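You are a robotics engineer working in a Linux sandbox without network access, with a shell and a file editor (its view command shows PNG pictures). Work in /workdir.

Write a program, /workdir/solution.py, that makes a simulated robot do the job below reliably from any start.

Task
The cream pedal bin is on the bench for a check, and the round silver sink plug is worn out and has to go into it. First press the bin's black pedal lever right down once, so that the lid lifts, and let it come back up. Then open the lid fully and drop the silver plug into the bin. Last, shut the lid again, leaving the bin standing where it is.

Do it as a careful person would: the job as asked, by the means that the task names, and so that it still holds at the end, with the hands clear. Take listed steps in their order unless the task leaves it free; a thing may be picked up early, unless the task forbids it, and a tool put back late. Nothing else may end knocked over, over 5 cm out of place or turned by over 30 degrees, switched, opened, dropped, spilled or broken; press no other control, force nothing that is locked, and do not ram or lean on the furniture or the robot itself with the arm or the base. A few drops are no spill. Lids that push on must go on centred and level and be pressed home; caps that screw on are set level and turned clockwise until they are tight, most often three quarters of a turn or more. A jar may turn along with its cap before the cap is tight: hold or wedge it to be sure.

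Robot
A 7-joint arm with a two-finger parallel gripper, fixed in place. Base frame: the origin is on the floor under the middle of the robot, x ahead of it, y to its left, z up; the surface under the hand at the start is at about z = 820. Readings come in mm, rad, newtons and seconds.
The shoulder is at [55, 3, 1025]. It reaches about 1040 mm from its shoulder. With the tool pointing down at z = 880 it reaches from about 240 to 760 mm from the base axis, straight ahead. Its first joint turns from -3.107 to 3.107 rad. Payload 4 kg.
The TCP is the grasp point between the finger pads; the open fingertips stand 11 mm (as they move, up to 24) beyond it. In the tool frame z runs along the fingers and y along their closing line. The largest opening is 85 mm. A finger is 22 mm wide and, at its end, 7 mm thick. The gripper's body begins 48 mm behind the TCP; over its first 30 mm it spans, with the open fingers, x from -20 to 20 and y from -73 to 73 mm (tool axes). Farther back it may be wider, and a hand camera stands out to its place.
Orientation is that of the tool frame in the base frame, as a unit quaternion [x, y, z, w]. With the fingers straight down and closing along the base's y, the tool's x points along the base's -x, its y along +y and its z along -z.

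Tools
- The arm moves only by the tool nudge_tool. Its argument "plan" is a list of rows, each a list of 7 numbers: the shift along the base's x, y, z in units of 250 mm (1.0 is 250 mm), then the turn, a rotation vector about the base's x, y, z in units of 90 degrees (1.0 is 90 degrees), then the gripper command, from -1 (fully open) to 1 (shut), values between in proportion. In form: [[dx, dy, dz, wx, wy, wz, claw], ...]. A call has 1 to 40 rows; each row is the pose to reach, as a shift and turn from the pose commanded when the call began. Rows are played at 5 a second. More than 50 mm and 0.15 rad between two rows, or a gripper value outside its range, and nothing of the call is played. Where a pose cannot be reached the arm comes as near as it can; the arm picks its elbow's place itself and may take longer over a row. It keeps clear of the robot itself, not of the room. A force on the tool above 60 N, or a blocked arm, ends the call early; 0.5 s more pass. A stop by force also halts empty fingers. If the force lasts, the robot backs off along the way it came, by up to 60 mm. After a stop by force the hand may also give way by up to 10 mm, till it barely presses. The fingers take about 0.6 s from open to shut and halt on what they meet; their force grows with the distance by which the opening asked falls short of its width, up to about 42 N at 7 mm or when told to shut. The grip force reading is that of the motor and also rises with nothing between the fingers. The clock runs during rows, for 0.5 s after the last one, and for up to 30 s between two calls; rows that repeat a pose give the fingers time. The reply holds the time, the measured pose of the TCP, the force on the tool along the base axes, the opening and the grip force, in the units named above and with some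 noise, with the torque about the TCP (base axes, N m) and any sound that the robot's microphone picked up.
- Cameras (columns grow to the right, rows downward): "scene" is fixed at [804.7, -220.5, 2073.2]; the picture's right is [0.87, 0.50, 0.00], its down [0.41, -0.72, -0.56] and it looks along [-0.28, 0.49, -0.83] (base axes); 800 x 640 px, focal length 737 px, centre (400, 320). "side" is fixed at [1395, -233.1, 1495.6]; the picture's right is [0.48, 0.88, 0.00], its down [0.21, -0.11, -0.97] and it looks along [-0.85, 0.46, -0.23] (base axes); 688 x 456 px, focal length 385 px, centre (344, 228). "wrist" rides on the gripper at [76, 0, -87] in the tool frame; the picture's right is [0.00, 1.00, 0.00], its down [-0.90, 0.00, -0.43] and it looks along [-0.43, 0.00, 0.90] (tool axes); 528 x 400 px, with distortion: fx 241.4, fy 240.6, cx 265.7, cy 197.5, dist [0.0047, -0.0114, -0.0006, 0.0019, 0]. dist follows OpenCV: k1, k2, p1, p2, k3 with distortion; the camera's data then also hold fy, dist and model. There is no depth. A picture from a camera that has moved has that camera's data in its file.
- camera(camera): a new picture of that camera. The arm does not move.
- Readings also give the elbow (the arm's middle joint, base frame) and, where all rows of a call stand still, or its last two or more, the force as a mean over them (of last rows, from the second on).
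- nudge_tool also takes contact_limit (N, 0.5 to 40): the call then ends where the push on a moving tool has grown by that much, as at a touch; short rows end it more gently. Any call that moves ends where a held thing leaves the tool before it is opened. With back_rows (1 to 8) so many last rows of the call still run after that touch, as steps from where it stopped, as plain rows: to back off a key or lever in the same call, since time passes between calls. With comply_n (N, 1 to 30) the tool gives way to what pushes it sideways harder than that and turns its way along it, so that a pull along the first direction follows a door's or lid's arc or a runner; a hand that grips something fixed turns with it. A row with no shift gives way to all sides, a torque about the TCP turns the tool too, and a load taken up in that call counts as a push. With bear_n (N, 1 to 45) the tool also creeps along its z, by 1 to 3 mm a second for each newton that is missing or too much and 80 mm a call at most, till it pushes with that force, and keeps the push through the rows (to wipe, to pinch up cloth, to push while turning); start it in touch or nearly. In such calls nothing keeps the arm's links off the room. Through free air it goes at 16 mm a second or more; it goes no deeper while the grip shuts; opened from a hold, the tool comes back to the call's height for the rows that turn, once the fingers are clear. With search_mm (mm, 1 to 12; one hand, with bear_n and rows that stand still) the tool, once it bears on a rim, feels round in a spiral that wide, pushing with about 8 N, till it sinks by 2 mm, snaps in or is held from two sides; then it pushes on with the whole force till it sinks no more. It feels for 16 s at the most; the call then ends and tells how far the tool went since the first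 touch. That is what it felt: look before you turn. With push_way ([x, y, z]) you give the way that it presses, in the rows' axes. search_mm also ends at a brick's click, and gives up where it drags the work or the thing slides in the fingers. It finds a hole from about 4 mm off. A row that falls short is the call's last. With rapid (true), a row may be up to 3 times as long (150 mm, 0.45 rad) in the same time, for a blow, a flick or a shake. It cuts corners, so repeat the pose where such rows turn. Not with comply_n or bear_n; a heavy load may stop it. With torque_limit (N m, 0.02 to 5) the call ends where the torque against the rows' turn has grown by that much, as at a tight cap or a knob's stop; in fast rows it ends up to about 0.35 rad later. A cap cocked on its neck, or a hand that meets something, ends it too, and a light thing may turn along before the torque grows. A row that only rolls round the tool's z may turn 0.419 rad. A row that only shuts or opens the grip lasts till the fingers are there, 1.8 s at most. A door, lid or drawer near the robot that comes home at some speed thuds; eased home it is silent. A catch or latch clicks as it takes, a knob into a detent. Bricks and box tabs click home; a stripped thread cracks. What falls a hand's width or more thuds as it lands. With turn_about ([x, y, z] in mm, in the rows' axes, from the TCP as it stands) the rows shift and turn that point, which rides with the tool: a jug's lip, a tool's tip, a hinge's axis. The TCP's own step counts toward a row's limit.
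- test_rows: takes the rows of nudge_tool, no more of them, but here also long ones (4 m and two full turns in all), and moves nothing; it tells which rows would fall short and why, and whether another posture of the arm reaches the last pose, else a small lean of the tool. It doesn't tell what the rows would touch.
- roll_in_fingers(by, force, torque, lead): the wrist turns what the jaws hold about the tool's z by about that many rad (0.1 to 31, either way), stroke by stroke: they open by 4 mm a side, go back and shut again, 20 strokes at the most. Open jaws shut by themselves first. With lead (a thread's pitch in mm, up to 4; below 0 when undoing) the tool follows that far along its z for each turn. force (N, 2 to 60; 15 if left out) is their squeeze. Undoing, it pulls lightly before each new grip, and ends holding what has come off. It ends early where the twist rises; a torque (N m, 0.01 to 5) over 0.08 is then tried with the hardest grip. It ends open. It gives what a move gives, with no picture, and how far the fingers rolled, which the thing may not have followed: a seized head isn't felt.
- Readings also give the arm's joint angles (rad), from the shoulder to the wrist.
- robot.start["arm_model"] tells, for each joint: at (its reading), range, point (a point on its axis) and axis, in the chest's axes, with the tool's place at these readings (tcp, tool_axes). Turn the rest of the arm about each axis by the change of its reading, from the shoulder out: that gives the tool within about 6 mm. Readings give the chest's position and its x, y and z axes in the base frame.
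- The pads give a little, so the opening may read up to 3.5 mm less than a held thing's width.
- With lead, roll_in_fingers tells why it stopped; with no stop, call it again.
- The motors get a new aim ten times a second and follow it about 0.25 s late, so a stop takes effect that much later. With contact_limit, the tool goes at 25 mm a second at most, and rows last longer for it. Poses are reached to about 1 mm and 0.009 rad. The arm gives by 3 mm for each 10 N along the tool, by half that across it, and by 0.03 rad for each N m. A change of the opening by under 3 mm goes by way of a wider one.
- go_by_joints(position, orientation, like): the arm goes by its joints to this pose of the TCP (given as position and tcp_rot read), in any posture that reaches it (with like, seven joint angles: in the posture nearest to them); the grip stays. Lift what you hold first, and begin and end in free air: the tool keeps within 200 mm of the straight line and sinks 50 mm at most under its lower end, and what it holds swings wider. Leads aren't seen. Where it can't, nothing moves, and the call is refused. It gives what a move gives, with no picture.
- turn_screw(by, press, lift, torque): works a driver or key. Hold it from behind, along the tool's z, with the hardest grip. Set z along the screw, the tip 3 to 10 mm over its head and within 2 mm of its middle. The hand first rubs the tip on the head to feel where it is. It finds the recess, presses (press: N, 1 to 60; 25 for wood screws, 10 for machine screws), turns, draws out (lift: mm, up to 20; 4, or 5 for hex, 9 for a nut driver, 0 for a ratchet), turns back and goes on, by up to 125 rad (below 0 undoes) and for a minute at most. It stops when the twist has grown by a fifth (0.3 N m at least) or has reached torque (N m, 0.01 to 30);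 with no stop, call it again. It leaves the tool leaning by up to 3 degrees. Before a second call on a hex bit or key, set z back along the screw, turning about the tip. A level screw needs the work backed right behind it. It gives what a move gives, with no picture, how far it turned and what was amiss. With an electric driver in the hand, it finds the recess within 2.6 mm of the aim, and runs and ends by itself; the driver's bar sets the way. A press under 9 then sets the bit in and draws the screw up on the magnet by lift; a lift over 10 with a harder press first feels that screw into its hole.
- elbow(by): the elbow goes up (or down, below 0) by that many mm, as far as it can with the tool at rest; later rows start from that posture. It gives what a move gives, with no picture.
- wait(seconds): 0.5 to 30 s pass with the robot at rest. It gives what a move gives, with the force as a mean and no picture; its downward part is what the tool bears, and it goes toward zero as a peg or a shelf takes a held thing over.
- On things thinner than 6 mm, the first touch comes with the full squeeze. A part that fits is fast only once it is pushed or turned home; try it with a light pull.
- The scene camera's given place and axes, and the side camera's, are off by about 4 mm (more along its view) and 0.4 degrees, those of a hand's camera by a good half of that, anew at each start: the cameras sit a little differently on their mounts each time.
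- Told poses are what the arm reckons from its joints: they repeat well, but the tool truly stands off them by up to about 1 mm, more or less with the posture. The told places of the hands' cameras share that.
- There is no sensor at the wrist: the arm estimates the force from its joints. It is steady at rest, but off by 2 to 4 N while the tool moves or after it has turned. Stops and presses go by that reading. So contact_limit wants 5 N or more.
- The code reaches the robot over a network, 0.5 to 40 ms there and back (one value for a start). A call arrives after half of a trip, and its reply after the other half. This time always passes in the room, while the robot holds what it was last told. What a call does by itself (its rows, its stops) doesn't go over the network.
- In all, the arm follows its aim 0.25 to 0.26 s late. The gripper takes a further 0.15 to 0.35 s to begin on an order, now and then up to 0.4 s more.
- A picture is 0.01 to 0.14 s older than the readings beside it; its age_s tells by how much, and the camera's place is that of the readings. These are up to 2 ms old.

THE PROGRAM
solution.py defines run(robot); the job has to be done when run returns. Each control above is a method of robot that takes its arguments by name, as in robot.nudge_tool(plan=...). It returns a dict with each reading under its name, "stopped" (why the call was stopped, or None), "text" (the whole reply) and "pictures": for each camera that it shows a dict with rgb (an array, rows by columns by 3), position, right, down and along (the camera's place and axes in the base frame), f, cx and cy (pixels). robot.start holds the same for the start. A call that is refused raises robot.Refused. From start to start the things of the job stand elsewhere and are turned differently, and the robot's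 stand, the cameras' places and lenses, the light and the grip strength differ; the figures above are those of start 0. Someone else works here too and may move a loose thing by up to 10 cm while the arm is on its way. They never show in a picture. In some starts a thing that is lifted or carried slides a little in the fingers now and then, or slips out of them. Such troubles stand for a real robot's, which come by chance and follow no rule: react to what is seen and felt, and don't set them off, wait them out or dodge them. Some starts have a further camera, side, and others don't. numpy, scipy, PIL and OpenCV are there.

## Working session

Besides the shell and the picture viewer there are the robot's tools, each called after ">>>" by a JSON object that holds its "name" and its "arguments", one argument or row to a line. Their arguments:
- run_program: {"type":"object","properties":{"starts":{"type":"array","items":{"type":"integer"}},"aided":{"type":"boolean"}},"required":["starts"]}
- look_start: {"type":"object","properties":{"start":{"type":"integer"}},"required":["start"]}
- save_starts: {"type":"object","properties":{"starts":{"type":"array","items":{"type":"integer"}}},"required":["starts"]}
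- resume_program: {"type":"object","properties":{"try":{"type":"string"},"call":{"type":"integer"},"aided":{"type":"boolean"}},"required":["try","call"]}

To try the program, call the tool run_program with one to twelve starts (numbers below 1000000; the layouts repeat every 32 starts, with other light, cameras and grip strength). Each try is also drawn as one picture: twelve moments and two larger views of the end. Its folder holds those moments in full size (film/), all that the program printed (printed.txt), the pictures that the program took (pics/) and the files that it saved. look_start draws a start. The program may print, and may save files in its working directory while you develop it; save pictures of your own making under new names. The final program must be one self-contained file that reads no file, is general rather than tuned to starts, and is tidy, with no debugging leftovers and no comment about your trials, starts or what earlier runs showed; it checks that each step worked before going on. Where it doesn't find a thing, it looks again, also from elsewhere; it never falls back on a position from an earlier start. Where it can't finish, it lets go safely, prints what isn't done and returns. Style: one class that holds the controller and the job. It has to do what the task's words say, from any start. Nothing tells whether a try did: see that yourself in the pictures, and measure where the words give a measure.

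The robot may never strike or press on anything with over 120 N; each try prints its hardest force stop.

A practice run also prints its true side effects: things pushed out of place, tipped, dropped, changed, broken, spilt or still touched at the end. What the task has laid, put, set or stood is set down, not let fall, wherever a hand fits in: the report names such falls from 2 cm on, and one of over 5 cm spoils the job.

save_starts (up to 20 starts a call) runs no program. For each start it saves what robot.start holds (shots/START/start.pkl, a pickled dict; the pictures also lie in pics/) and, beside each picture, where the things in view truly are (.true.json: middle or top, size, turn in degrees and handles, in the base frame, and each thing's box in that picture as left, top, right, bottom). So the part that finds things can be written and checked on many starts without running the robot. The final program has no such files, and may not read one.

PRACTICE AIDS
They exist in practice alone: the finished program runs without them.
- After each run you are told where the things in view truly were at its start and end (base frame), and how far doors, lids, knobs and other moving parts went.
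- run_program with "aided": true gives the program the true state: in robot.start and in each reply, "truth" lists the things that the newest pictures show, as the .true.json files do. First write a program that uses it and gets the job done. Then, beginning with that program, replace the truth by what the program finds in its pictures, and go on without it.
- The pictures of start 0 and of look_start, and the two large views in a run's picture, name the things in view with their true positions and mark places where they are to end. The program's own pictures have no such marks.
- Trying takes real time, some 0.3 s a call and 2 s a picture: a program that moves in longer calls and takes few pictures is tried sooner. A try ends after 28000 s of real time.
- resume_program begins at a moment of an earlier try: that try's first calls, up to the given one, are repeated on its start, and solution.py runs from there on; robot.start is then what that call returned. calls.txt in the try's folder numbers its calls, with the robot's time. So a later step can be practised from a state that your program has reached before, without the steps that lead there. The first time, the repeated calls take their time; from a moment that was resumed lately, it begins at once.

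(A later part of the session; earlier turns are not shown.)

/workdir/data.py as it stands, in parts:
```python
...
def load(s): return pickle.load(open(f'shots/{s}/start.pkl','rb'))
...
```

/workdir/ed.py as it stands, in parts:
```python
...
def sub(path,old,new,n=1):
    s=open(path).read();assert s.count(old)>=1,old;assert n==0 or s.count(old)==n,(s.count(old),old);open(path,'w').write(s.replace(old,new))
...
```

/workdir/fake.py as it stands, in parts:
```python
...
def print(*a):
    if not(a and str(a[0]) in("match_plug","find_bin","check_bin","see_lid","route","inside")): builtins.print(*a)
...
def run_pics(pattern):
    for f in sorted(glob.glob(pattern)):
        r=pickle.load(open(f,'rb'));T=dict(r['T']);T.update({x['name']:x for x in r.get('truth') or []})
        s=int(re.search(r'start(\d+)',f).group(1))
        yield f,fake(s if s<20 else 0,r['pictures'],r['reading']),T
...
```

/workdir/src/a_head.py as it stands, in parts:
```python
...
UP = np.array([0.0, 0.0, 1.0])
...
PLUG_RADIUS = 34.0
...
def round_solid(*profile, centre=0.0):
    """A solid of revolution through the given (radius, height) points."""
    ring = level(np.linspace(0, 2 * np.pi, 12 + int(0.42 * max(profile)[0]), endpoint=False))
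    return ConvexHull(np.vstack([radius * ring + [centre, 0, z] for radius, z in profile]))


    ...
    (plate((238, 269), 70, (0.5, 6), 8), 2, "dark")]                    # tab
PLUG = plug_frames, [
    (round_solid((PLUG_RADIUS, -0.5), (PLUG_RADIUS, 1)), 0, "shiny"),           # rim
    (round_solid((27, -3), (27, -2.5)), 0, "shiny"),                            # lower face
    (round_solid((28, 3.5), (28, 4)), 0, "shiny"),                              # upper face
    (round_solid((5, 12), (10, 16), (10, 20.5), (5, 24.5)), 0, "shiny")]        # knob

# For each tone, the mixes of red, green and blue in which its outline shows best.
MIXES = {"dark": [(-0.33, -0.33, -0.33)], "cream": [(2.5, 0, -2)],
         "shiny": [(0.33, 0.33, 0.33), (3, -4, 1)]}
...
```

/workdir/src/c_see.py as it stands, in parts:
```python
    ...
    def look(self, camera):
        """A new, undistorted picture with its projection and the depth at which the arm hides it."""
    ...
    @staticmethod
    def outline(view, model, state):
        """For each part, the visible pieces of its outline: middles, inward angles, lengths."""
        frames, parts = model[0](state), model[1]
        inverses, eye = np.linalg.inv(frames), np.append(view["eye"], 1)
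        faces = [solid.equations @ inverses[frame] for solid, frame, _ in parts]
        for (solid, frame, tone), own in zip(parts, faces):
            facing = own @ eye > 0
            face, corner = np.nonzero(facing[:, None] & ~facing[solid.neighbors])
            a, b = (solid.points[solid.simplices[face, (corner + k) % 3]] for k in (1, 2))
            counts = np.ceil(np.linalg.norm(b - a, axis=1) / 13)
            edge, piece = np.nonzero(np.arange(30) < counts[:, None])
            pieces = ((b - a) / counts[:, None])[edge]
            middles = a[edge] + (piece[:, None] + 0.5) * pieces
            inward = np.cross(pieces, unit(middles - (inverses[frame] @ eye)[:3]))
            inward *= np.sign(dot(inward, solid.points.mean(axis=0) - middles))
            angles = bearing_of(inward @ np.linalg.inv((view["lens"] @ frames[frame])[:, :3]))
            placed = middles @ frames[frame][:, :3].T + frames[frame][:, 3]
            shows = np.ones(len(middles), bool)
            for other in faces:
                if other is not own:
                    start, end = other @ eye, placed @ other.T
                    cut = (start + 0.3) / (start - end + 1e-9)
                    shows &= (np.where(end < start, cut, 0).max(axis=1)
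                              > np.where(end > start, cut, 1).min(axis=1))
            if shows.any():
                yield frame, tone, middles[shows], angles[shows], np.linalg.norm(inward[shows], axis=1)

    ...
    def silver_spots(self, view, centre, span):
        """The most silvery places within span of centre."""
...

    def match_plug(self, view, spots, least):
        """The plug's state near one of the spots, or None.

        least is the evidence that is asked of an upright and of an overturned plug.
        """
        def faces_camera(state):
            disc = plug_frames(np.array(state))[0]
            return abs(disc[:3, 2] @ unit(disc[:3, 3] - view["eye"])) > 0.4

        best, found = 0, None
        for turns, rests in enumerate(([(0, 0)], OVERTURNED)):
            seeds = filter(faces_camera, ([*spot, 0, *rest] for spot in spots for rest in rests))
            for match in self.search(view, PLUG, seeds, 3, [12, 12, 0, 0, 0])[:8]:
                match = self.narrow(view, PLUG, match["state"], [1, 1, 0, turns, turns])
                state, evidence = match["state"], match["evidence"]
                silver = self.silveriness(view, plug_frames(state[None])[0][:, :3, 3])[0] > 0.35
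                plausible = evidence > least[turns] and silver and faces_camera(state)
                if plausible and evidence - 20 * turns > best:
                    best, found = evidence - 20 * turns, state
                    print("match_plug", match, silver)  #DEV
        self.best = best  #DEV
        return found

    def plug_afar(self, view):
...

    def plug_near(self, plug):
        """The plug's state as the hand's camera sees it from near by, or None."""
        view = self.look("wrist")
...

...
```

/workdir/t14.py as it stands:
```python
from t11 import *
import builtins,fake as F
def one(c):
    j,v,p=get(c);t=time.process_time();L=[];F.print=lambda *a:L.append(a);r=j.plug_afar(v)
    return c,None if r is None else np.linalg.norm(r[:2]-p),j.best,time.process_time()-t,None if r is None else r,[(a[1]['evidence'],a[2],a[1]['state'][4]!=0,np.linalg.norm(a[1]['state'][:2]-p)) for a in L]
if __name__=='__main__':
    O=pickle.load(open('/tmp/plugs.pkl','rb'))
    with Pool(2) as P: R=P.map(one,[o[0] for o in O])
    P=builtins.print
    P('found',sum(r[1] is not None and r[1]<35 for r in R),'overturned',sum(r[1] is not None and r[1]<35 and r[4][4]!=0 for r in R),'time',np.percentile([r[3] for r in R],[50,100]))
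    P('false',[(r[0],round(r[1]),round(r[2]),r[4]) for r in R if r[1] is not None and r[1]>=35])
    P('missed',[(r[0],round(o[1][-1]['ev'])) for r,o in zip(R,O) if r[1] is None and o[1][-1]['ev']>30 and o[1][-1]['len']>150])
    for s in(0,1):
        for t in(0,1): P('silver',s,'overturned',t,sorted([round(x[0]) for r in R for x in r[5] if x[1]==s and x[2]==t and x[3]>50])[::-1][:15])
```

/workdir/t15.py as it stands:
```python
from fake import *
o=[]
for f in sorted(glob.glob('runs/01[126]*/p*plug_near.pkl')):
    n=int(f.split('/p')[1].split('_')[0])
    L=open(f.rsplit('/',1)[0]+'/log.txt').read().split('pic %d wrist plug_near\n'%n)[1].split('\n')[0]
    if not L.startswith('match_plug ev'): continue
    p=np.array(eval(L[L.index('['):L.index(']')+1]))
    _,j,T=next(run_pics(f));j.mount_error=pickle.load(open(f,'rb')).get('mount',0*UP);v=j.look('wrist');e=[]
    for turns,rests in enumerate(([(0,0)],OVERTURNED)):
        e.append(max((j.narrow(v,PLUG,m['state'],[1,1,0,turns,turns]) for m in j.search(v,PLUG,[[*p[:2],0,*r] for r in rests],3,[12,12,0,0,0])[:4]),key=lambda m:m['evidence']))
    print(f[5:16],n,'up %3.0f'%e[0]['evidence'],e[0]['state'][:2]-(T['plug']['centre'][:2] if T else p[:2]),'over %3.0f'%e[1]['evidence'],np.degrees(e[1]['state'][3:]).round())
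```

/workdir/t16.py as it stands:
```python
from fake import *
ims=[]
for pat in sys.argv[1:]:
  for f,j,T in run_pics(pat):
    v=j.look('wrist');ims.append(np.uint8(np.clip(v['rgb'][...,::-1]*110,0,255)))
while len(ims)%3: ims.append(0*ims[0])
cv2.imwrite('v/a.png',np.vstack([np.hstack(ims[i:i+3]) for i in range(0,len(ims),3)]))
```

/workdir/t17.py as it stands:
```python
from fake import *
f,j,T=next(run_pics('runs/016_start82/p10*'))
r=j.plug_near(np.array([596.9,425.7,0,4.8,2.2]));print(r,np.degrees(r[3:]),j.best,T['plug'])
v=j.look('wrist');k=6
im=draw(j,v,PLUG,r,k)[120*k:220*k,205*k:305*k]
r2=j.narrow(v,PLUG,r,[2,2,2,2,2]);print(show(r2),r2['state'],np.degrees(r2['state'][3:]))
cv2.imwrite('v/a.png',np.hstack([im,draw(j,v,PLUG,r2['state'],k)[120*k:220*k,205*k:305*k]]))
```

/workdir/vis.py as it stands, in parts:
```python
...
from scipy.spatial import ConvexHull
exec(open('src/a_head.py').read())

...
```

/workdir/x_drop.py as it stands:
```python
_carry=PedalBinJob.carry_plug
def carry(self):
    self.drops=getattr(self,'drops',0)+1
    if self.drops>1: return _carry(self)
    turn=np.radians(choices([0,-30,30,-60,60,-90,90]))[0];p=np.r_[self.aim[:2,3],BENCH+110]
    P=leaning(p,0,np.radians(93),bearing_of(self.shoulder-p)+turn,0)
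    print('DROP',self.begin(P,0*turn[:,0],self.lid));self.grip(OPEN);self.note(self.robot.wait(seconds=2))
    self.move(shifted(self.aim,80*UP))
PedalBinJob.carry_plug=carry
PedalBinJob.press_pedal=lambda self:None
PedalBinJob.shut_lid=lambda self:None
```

View /workdir/v/a.png

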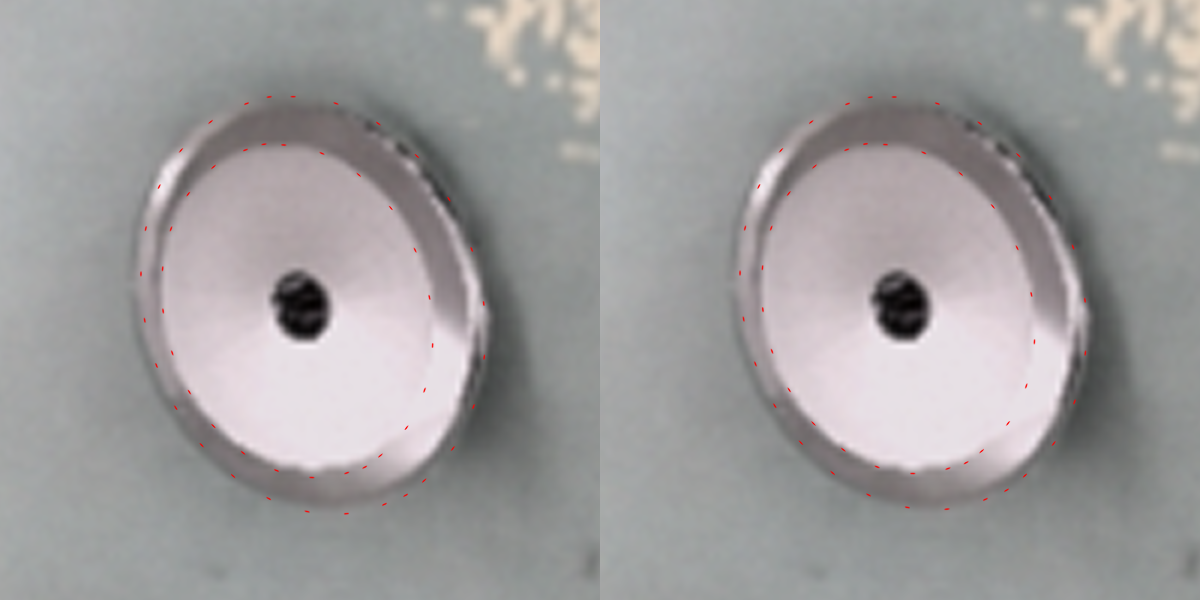

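```bash
cd /workdir && python - <<'E'
from ed import *
sub('src/a_head.py','''    (round_solid((PLUG_RADIUS, -0.5), (PLUG_RADIUS, 1)), 0, "shiny"),           # rim
    (round_solid((27, -3), (27, -2.5)), 0, "shiny"),                            # lower face
    (round_solid((28, 3.5), (28, 4)), 0, "shiny"),                              # upper face
    (round_solid((5, 12), (10, 16), (10, 20.5), (5, 24.5)), 0, "shiny")]        # knob
''','''    (round_solid((PLUG_RADIUS, -0.5), (PLUG_RADIUS, 0)), 0, "shiny"),   # rim, too thin to hide
    (round_solid((27.5, 3), (27.5, 4)), 0, "shiny"),                    # face of the dish
    (round_solid((5, 12), (10, 16), (10, 20.5), (5, 24.5)), 0, "shiny")]
''')
E
python t17.py; python t15.py; OMP_NUM_THREADS=1 OPENBLAS_NUM_THREADS=1 timeout 500 python t14.py; cp v/a.png v/b.png; python t16.py 'runs/011_start9/p15*' 'runs/016_start82/p06*' 'runs/012_start42/p11*'; python -c "
import cv2,numpy as np
a,b=cv2.imread('v/a.png'),cv2.imread('v/b.png');cv2.imwrite('v/a.png',np.hstack([a,cv2.resize(b[:,:600],(400,400))]))"
```

```text
[590.9 425.2   0.    3.7   2.4] [210.7 137. ] 112.73763014682919 {'name': 'plug', 'centre': [585.0, 422.0, 837.0], 'size': [68.0, 68.0, 27.0], 'yaw': -56.0, 'tilt': 140, 'foot_top_z': [805.0, 869.0], 'handles': [[581.0, 419.0, 830.0]]}
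ev  140 len  348 share 0.61 [590.9 424.7  -3.    3.7   2.4] [210.7 138. ]
011_start9/ 14 up 170 [0.5 0. ] over 123 [220. 137.]
011_start9/ 15 up  41 [3.5 3.5] over  50 [ 10. 173.]
011_start9/ 17 up 168 [0. 0.] over 117 [197. 141.]
011_start9/ 18 up 167 [0. 0.] over  61 [213. 131.]
012_start32 10 up 150 [0. 0.] over 135 [ 57. 150.]
012_start32 11 up 117 [0. 0.] over  53 [282. 132.]
012_start32 14 up 149 [ 0.5 -0.5] over 119 [ 77. 155.]
012_start32 15 up 152 [0. 0.] over  80 [248. 151.]
012_start38 10 up 119 [0. 0.] over  84 [224. 136.]
012_start38 11 up 164 [0. 0.] over  67 [  3. 185.]
012_start38 13 up 129 [-0.5  0. ] over  84 [221. 141.]
012_start38 14 up 142 [0. 0.] over  68 [  4. 183.]
012_start40 10 up 140 [0. 0.] over  87 [  3. 177.]
012_start40 11 up 156 [-3. -2.] over  65 [ -4. 186.]
012_start42 10 up 150 [0. 0.] over 104 [220. 140.]
012_start42 11 up 141 [0. 0.] over  46 [246. 125.]
012_start43 10 up 123 [0. 0.] over  83 [ 65. 147.]
012_start43 11 up 174 [0. 0.] over  73 [ 19. 152.]
012_start43 15 up 131 [0. 0.] over 102 [  0. 164.]
012_start43 16 up 166 [0. 0.] over  72 [ 37. 143.]
012_start44 10 up 166 [0. 0.] over 107 [197. 145.]
012_start44 11 up 182 [0. 0.] over  99 [207. 136.]
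016_start66 5 up 148 [-1.9  2.4] over 123 [235. 142.]
016_start66 6 up 162 [-2.4  3.4] over  68 [136. 145.]
016_start66 8 up 143 [-1.9  2.9] over 116 [236. 141.]
016_start66 9 up 134 [-1.4  2.4] over  60 [243. 137.]
016_start66 11 up 141 [-1.9 -0.6] over  77 [ -5. 184.]
016_start66 12 up 134 [-1.9 -1.1] over  88 [ 86. 136.]
016_start72 5 up 146 [0.5 1. ] over 109 [238. 145.]
016_start72 6 up 133 [0.  0.5] over  57 [218. 124.]
016_start72 9 up  41 [4.5 5.5] over 160 [  2. 190.]
016_start72 10 up  56 [1.5 1. ] over 165 [179. 160.]
016_start72 11 up  60 [1.5 0.5] over 158 [199. 157.]
016_start72 12 up  52 [1.5 0.5] over 158 [222. 160.]
016_start80 5 up 153 [0.1 0.5] over 109 [223. 134.]
016_start80 6 up 133 [-0.9  0.5] over  49 [237. 139.]
016_start80 8 up 124 [-0.4  0. ] over  82 [223. 135.]
016_start80 9 up 120 [-0.4 -0.5] over  49 [241. 135.]
016_start82 5 up 141 [-0.6 -0.3] over 109 [220. 135.]
016_start82 6 up 111 [-1.6  0.2] over  45 [ -9. 183.]
016_start82 10 up  73 [ 5.9 -0.3] over 131 [210. 137.]
found 146 overturned 8 time [1.7 2.5]
false [((1, 'side'), 180, 78, array([ 787. , -748.1,    0. ,    0. ,    0. ])), ((19, 'side'), 1072, 76, array([ 356.4, -731. ,    0. ,    4.4,    2.7])), ((83, 'side'), 214, 67, array([805. ,  26.2,   0. ,   0. ,   0. ])), ((96, 'side'), 39, 50, array([527.5, 609.2,   0. ,   0.1,   3.2])), ((96, 'wrist'), 1158, 39, array([ 632.5, -511.8,    0. ,    3.9,    2.3])), ((106, 'side'), 171, 65, array([551.5, 485.4,   0. ,   0. ,   0. ])), (('runs/013_start34/p36_wrist_views.pkl', 'wrist'), 411, 39, array([892.5, 538.1,   0. ,   3.1,   2.6]))]
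missed [((9, 'side'), 33), ((14, 'side'), 33)]
silver 0 overturned 0 []
silver 0 overturned 1 []
silver 1 overturned 0 [78, 67, 65, 38]
silver 1 overturned 1 [96, 59, 59, 58]
```

View /workdir/v/a.png

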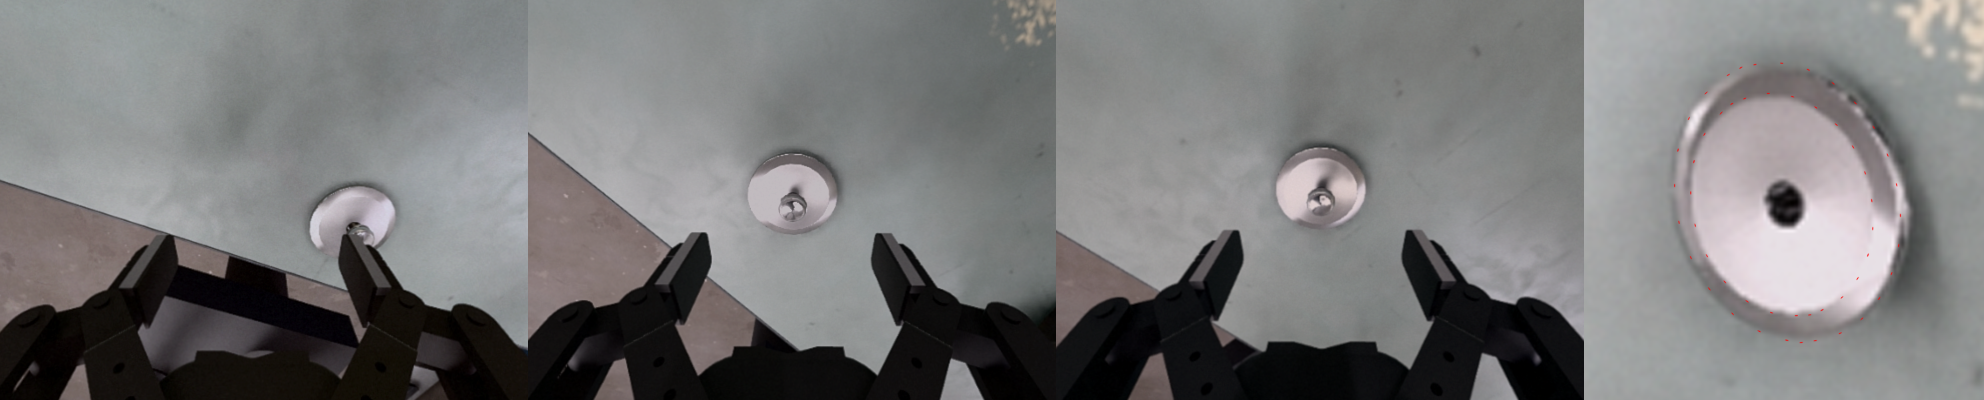

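```bash
cd /workdir && python - <<'E'
from ed import *
s=open('src/a_head.py').read();a=s.index('PLUG = plug_frames');b=s.index('\n# For each tone')
open('src/a_head.py','w').write(s[:a]+'''# From afar the plug is a plain disc; from near by it is a hollow dish with a thin rim.
KNOB = round_solid((5, 12), (10, 16), (10, 20.5), (5, 24.5)), 0, "shiny"
PLUG_AFAR = plug_frames, [
    (round_solid((PLUG_RADIUS, -1), (PLUG_RADIUS, 1), (28, 4)), 0, "shiny"), KNOB]
PLUG_NEAR = plug_frames, [
    (round_solid((PLUG_RADIUS, -0.5), (PLUG_RADIUS, 0)), 0, "shiny"),
    (round_solid((27.5, 3), (27.5, 4)), 0, "shiny"), KNOB]
'''+s[b:])
C='src/c_see.py'
sub(C,'def match_plug(self, view, spots, least)','def match_plug(self, view, model, spots, least)')
sub(C,'(view, PLUG,','(view, model,',2)
sub(C,'''        return self.match_plug(view, self.silver_spots(view, self.shoulder, 1020), (36, 56))''','''        spots = self.silver_spots(view, self.shoulder, 1020)
        return self.match_plug(view, PLUG_AFAR, spots, (36, 56))''')
sub(C,'''        return self.match_plug(view, [plug[:2]] + self.silver_spots(view, plug, 180), (45, 50))''','''        spots = [plug[:2]] + self.silver_spots(view, plug, 180)
        return self.match_plug(view, PLUG_NEAR, spots, (55, 75))''')
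E
cat > t18.py <<'E'
from fake import *
o=[];fp=[]
for f in sorted(glob.glob('runs/01[126]*/p*plug_near.pkl')):
    n=int(f.split('/p')[1].split('_')[0])
    L=open(f.rsplit('/',1)[0]+'/log.txt').read().split('pic %d wrist plug_near\n'%n)[1].split('\n')[0]
    if not L.startswith('match_plug ev'): continue
    p=np.array(eval(L[L.index('['):L.index(']')+1]))
    _,j,T=next(run_pics(f));j.mount_error=pickle.load(open(f,'rb')).get('mount',0*UP);v=j.look('wrist')
    r=j.plug_near(p+[9,-8,0,0,0]);o.append(None if r is None else (round(j.best),round(np.linalg.norm(r[:2]-p[:2])),round(np.degrees(r[4]))))
    j.match_plug(v,PLUG_NEAR,[s for s in j.silver_spots(v,p,300) if np.linalg.norm(s-p[:2])>90],(0,0));fp.append(round(j.best))
print(o,fp)
E
python t18.py; sh mk.sh x_drop.py
```

```text
[(170, 0, 0), None, (168, 0, 0), (167, 0, 0), (150, 0, 0), (117, 0, 0), (149, 1, 0), (152, 0, 0), (119, 0, 0), (164, 0, 0), (129, 0, 0), (142, 0, 0), (140, 0, 0), (156, 4, 0), (150, 0, 0), (141, 0, 0), (123, 0, 0), (174, 0, 0), (131, 0, 0), (166, 0, 0), (166, 0, 0), (182, 0, 0), (148, 0, 0), (162, 0, 0), (143, 0, 0), (134, 0, 0), (141, 0, 0), (134, 0, 0), (146, 0, 0), (133, 0, 0), (139, 4, 183), (145, 2, 160), (138, 2, 157), (138, 2, 160), (153, 0, 0), (133, 0, 0), (124, 0, 0), (120, 0, 0), (141, 1, 0), (111, 2, 0), (110, 2, 136)] [0, 0, 0, 0, 0, 0, 0, 0, 0, 0, 0, 0, 0, 0, 0, 0, 0, 0, 0, 0, 0, 0, 0, 0, 0, 0, 0, 0, 0, 0, 0, 0, 0, 0, 0, 0, 6, 0, 2, 0, 0]
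```

>>> {"name": "run_program", "arguments": {
  "starts": [82,70,74,68,67,76],
  "aided": true
}}

```text
start 82: the program ran to its end; ended at 141 s after 76 calls; force stops 0; side effects: none; picture: runs/017_start82/film.png
truly, at the start (base frame, mm): pedal middle [512.0, 207.0, 859.0], turned to -0.0 degrees (shut 0.0, open 6.0); pedal bin lid middle [637.0, 126.0, 1183.0], turned to -0.0 degrees (shut 0.0, open 94.0); plug middle [443.0, 480.0, 833.0], turned -140.0 degrees; pedal bin middle [638.0, 125.0, 992.0], turned -123.0 degrees; weed killer sachet middle [580.0, -240.0, 823.0], turned 13.0 degrees
truly, at the end (base frame, mm): pedal middle [512.0, 207.0, 859.0], turned to -0.0 degrees (shut 0.0, open 6.0); pedal bin lid middle [762.0, 44.0, 1294.0], turned to 94.0 degrees (shut 0.0, open 94.0); plug middle [645.0, 133.0, 861.0], turned -28.0 degrees; pedal bin middle [638.0, 125.0, 992.0], turned -123.0 degrees
truly, parts that move: pedal turns from 0 (shut) to 6 (open) degrees: -0 at the start, -0 to -0 on the way, -0 at the end; pedal bin lid turns from 0 (shut) to 94 (open) degrees: -0 at the start, -0 to 94 on the way, 94 at the end; check scale tare button slides from 0 (shut) to 2 (open) mm: -0 at the start, -0 to -0 on the way, -0 at the end; spares drawer slides from 0 (shut) to 340 (open) mm: 0 at the start, 0 to 0 on the way, 0 at the end; emergency stop slides from 0 (shut) to 8 (open) mm: 0 at the start, 0 to 0 on the way, 0 at the end; belt direction switch turns from 0 (shut) to 60 (open) degrees: 0 at the start, 0 to 0 on the way, 0 at the end
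Done. cpu 22

start 70: the program ran to its end; ended at 268 s after 158 calls; force stops 0; side effects: sink drain plug on the floor; picture: runs/017_start70/film.png
truly, at the start (base frame, mm): pedal middle [625.0, -12.0, 859.0], turned to -0.0 degrees (shut 0.0, open 6.0); pedal bin lid middle [763.0, -69.0, 1183.0], turned to -0.0 degrees (shut 0.0, open 94.0); plug middle [376.0, 269.0, 833.0], turned -33.0 degrees; pedal bin middle [764.0, -69.0, 992.0], turned -112.0 degrees
truly, at the end (base frame, mm): pedal middle [625.0, -12.0, 859.0], turned to -0.0 degrees (shut 0.0, open 6.0); pedal bin lid middle [901.0, -126.0, 1294.0], turned to 94.0 degrees (shut 0.0, open 94.0); pedal bin middle [764.0, -69.0, 992.0], turned -113.0 degrees
truly, parts that move: pedal turns from 0 (shut) to 6 (open) degrees: -0 at the start, -0 to -0 on the way, -0 at the end; pedal bin lid turns from 0 (shut) to 94 (open) degrees: -0 at the start, -0 to 94 on the way, 94 at the end; spares drawer slides from 0 (shut) to 340 (open) mm: 0 at the start, 0 to 0 on the way, 0 at the end; check scale tare button slides from 0 (shut) to 2 (open) mm: -0 at the start, -0 to -0 on the way, -0 at the end; A-marked end flap turns from 0 (shut) to 150 (open) degrees: 110 at the start, 110 to 110 on the way, 110 at the end
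Stopped: the plug is not seen within reach, nor in the bin. cpu 70
Not done: drop the plug into the bin. cpu 70

start 74: the program ran to its end; ended at 125 s after 60 calls; force stops 0; side effects: none; picture: runs/017_start74/film.png
truly, at the start (base frame, mm): pedal middle [639.0, -98.0, 859.0], turned to -0.0 degrees (shut 0.0, open 6.0); pedal bin lid middle [743.0, 8.0, 1183.0], turned to -0.0 degrees (shut 0.0, open 94.0); plug middle [417.0, 380.0, 833.0], turned -116.0 degrees; pedal bin middle [744.0, 9.0, 992.0], turned -44.0 degrees
truly, at the end (base frame, mm): pedal middle [639.0, -98.0, 859.0], turned to -0.0 degrees (shut 0.0, open 6.0); pedal bin lid middle [847.0, 115.0, 1294.0], turned to 94.0 degrees (shut 0.0, open 94.0); plug middle [735.0, 11.0, 857.0], turned -146.0 degrees; pedal bin middle [744.0, 9.0, 992.0], turned -44.0 degrees
truly, parts that move: pedal turns from 0 (shut) to 6 (open) degrees: -0 at the start, -0 to -0 on the way, -0 at the end; pedal bin lid turns from 0 (shut) to 94 (open) degrees: -0 at the start, -0 to 94 on the way, 94 at the end; tool drawer slides from 0 (shut) to 340 (open) mm: 0 at the start, 0 to 0 on the way, 0 at the end; spares drawer slides from 0 (shut) to 340 (open) mm: 0 at the start, 0 to 0 on the way, 0 at the end; check scale tare button slides from 0 (shut) to 2 (open) mm: -0 at the start, -0 to -0 on the way, -0 at the end; emergency stop slides from 0 (shut) to 8 (open) mm: 0 at the start, 0 to 0 on the way, 0 at the end; belt stop button slides from 0 (shut) to 4 (open) mm: -0 at the start, -0 to -0 on the way, -0 at the end
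Done. cpu 17

start 68: the program ran to its end; ended at 198 s after 132 calls; force stops 0; side effects: none; picture: runs/017_start68/film.png
truly, at the start (base frame, mm): pedal middle [643.0, 39.0, 859.0], turned to -0.0 degrees (shut 0.0, open 6.0); pedal bin lid middle [791.0, 55.0, 1183.0], turned to -0.0 degrees (shut 0.0, open 94.0); plug middle [451.0, 250.0, 833.0], turned 3.0 degrees; pedal bin middle [792.0, 55.0, 992.0], turned -84.0 degrees
truly, at the end (base frame, mm): pedal middle [643.0, 39.0, 859.0], turned to -0.0 degrees (shut 0.0, open 6.0); pedal bin lid middle [939.0, 71.0, 1294.0], turned to 94.0 degrees (shut 0.0, open 94.0); plug middle [569.0, 423.0, 837.0], turned 163.0 degrees; pedal bin middle [792.0, 55.0, 992.0], turned -84.0 degrees; check scale tare button middle [664.0, 325.0, 839.0], slid to -0.0 (shut 0.0, open 2.0); check scale middle [750.0, 380.0, 829.0], turned -90.0 degrees; emergency stop middle [700.0, 617.0, 925.0], slid to 0.0 (shut 0.0, open 8.0); belt stop button middle [678.0, 690.0, 896.0], slid to -0.0 (shut 0.0, open 4.0); belt direction switch middle [826.0, 617.0, 902.0], turned to 0.0 degrees (shut 0.0, open 60.0); count reset button middle [752.0, 690.0, 896.0], slid to -0.0 (shut 0.0, open 4.0); belt start button middle [678.0, 763.0, 896.0], slid to -0.0 (shut 0.0, open 4.0); belt speed switch middle [826.0, 690.0, 902.0], turned to 0.0 degrees (shut 0.0, open 60.0); photo-eye switch middle [753.0, 763.0, 902.0], turned to 0.0 degrees (shut 0.0, open 60.0); main switch middle [825.0, 762.0, 902.0], turned to 90.0 degrees (shut 0.0, open 90.0)
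truly, parts that move: pedal turns from 0 (shut) to 6 (open) degrees: -0 at the start, -0 to -0 on the way, -0 at the end; pedal bin lid turns from 0 (shut) to 94 (open) degrees: -0 at the start, -0 to 94 on the way, 94 at the end; emergency stop slides from 0 (shut) to 8 (open) mm: 0 at the start, 0 to 0 on the way, 0 at the end; belt direction switch turns from 0 (shut) to 60 (open) degrees: 0 at the start, 0 to 0 on the way, 0 at the end; belt stop button slides from 0 (shut) to 4 (open) mm: -0 at the start, -0 to -0 on the way, -0 at the end; count reset button slides from 0 (shut) to 4 (open) mm: -0 at the start, -0 to -0 on the way, -0 at the end; belt speed switch turns from 0 (shut) to 60 (open) degrees: 0 at the start, 0 to 0 on the way, 0 at the end; belt start button slides from 0 (shut) to 4 (open) mm: -0 at the start, -0 to -0 on the way, -0 at the end
Stopped: the plug cannot be brought to the bin. cpu 45
Not done: drop the plug into the bin. cpu 45

start 67: the program ran to its end; ended at 208 s after 136 calls; force stops 0; side effects: none; picture: runs/017_start67/film.png
truly, at the start (base frame, mm): pedal middle [774.0, -33.0, 859.0], turned to -0.0 degrees (shut 0.0, open 6.0); pedal bin lid middle [802.0, -179.0, 1183.0], turned to -0.0 degrees (shut 0.0, open 94.0); plug middle [455.0, 154.0, 833.0], turned -93.0 degrees; pedal bin middle [802.0, -180.0, 992.0], turned -169.0 degrees
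truly, at the end (base frame, mm): pedal middle [774.0, -33.0, 859.0], turned to -0.0 degrees (shut 0.0, open 6.0); pedal bin lid middle [830.0, -325.0, 1294.0], turned to 94.0 degrees (shut 0.0, open 94.0); plug middle [395.0, -1.0, 837.0], turned -4.0 degrees; pedal bin middle [802.0, -180.0, 992.0], turned -169.0 degrees; check scale tare button middle [714.0, 75.0, 839.0], slid to -0.0 (shut 0.0, open 2.0); spares drawer middle [512.0, -332.0, 701.0], slid to 0.0 (shut 0.0, open 340.0)
truly, parts that move: pedal turns from 0 (shut) to 6 (open) degrees: -0 at the start, -0 to -0 on the way, -0 at the end; pedal bin lid turns from 0 (shut) to 94 (open) degrees: -0 at the start, -0 to 94 on the way, 94 at the end; check scale tare button slides from 0 (shut) to 2 (open) mm: -0 at the start, -0 to -0 on the way, -0 at the end; emergency stop slides from 0 (shut) to 8 (open) mm: 0 at the start, 0 to 0 on the way, 0 at the end; belt stop button slides from 0 (shut) to 4 (open) mm: -0 at the start, -0 to -0 on the way, -0 at the end; count reset button slides from 0 (shut) to 4 (open) mm: -0 at the start, -0 to -0 on the way, -0 at the end; belt start button slides from 0 (shut) to 4 (open) mm: -0 at the start, -0 to -0 on the way, -0 at the end; spares drawer slides from 0 (shut) to 340 (open) mm: 0 at the start, 0 to 0 on the way, 0 at the end
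Stopped: the plug cannot be brought to the bin. cpu 51
Not done: drop the plug into the bin. cpu 51

start 76: the program ran to its end; ended at 253 s after 151 calls; force stops 0; side effects: none; picture: runs/017_start76/film.png
truly, at the start (base frame, mm): pedal middle [621.0, -169.0, 859.0], turned to -0.0 degrees (shut 0.0, open 6.0); pedal bin lid middle [652.0, -315.0, 1183.0], turned to -0.0 degrees (shut 0.0, open 94.0); plug middle [788.0, 119.0, 833.0], turned -163.0 degrees; pedal bin middle [653.0, -316.0, 992.0], turned -168.0 degrees
truly, at the end (base frame, mm): pedal middle [621.0, -170.0, 859.0], turned to -0.0 degrees (shut 0.0, open 6.0); pedal bin lid middle [684.0, -461.0, 1294.0], turned to 94.0 degrees (shut 0.0, open 94.0); pedal bin middle [653.0, -316.0, 992.0], turned -168.0 degrees
truly, parts that move: pedal turns from 0 (shut) to 6 (open) degrees: -0 at the start, -0 to -0 on the way, -0 at the end; pedal bin lid turns from 0 (shut) to 94 (open) degrees: -0 at the start, -0 to 94 on the way, 94 at the end; spares drawer slides from 0 (shut) to 340 (open) mm: 0 at the start, 0 to 0 on the way, 0 at the end; check scale tare button slides from 0 (shut) to 2 (open) mm: -0 at the start, -0 to -0 on the way, -0 at the end; A-marked end flap turns from 0 (shut) to 150 (open) degrees: 110 at the start, 110 to 110 on the way, 110 at the end
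Stopped: the plug is not seen within reach, nor in the bin. cpu 63
Not done: drop the plug into the bin. cpu 63
```

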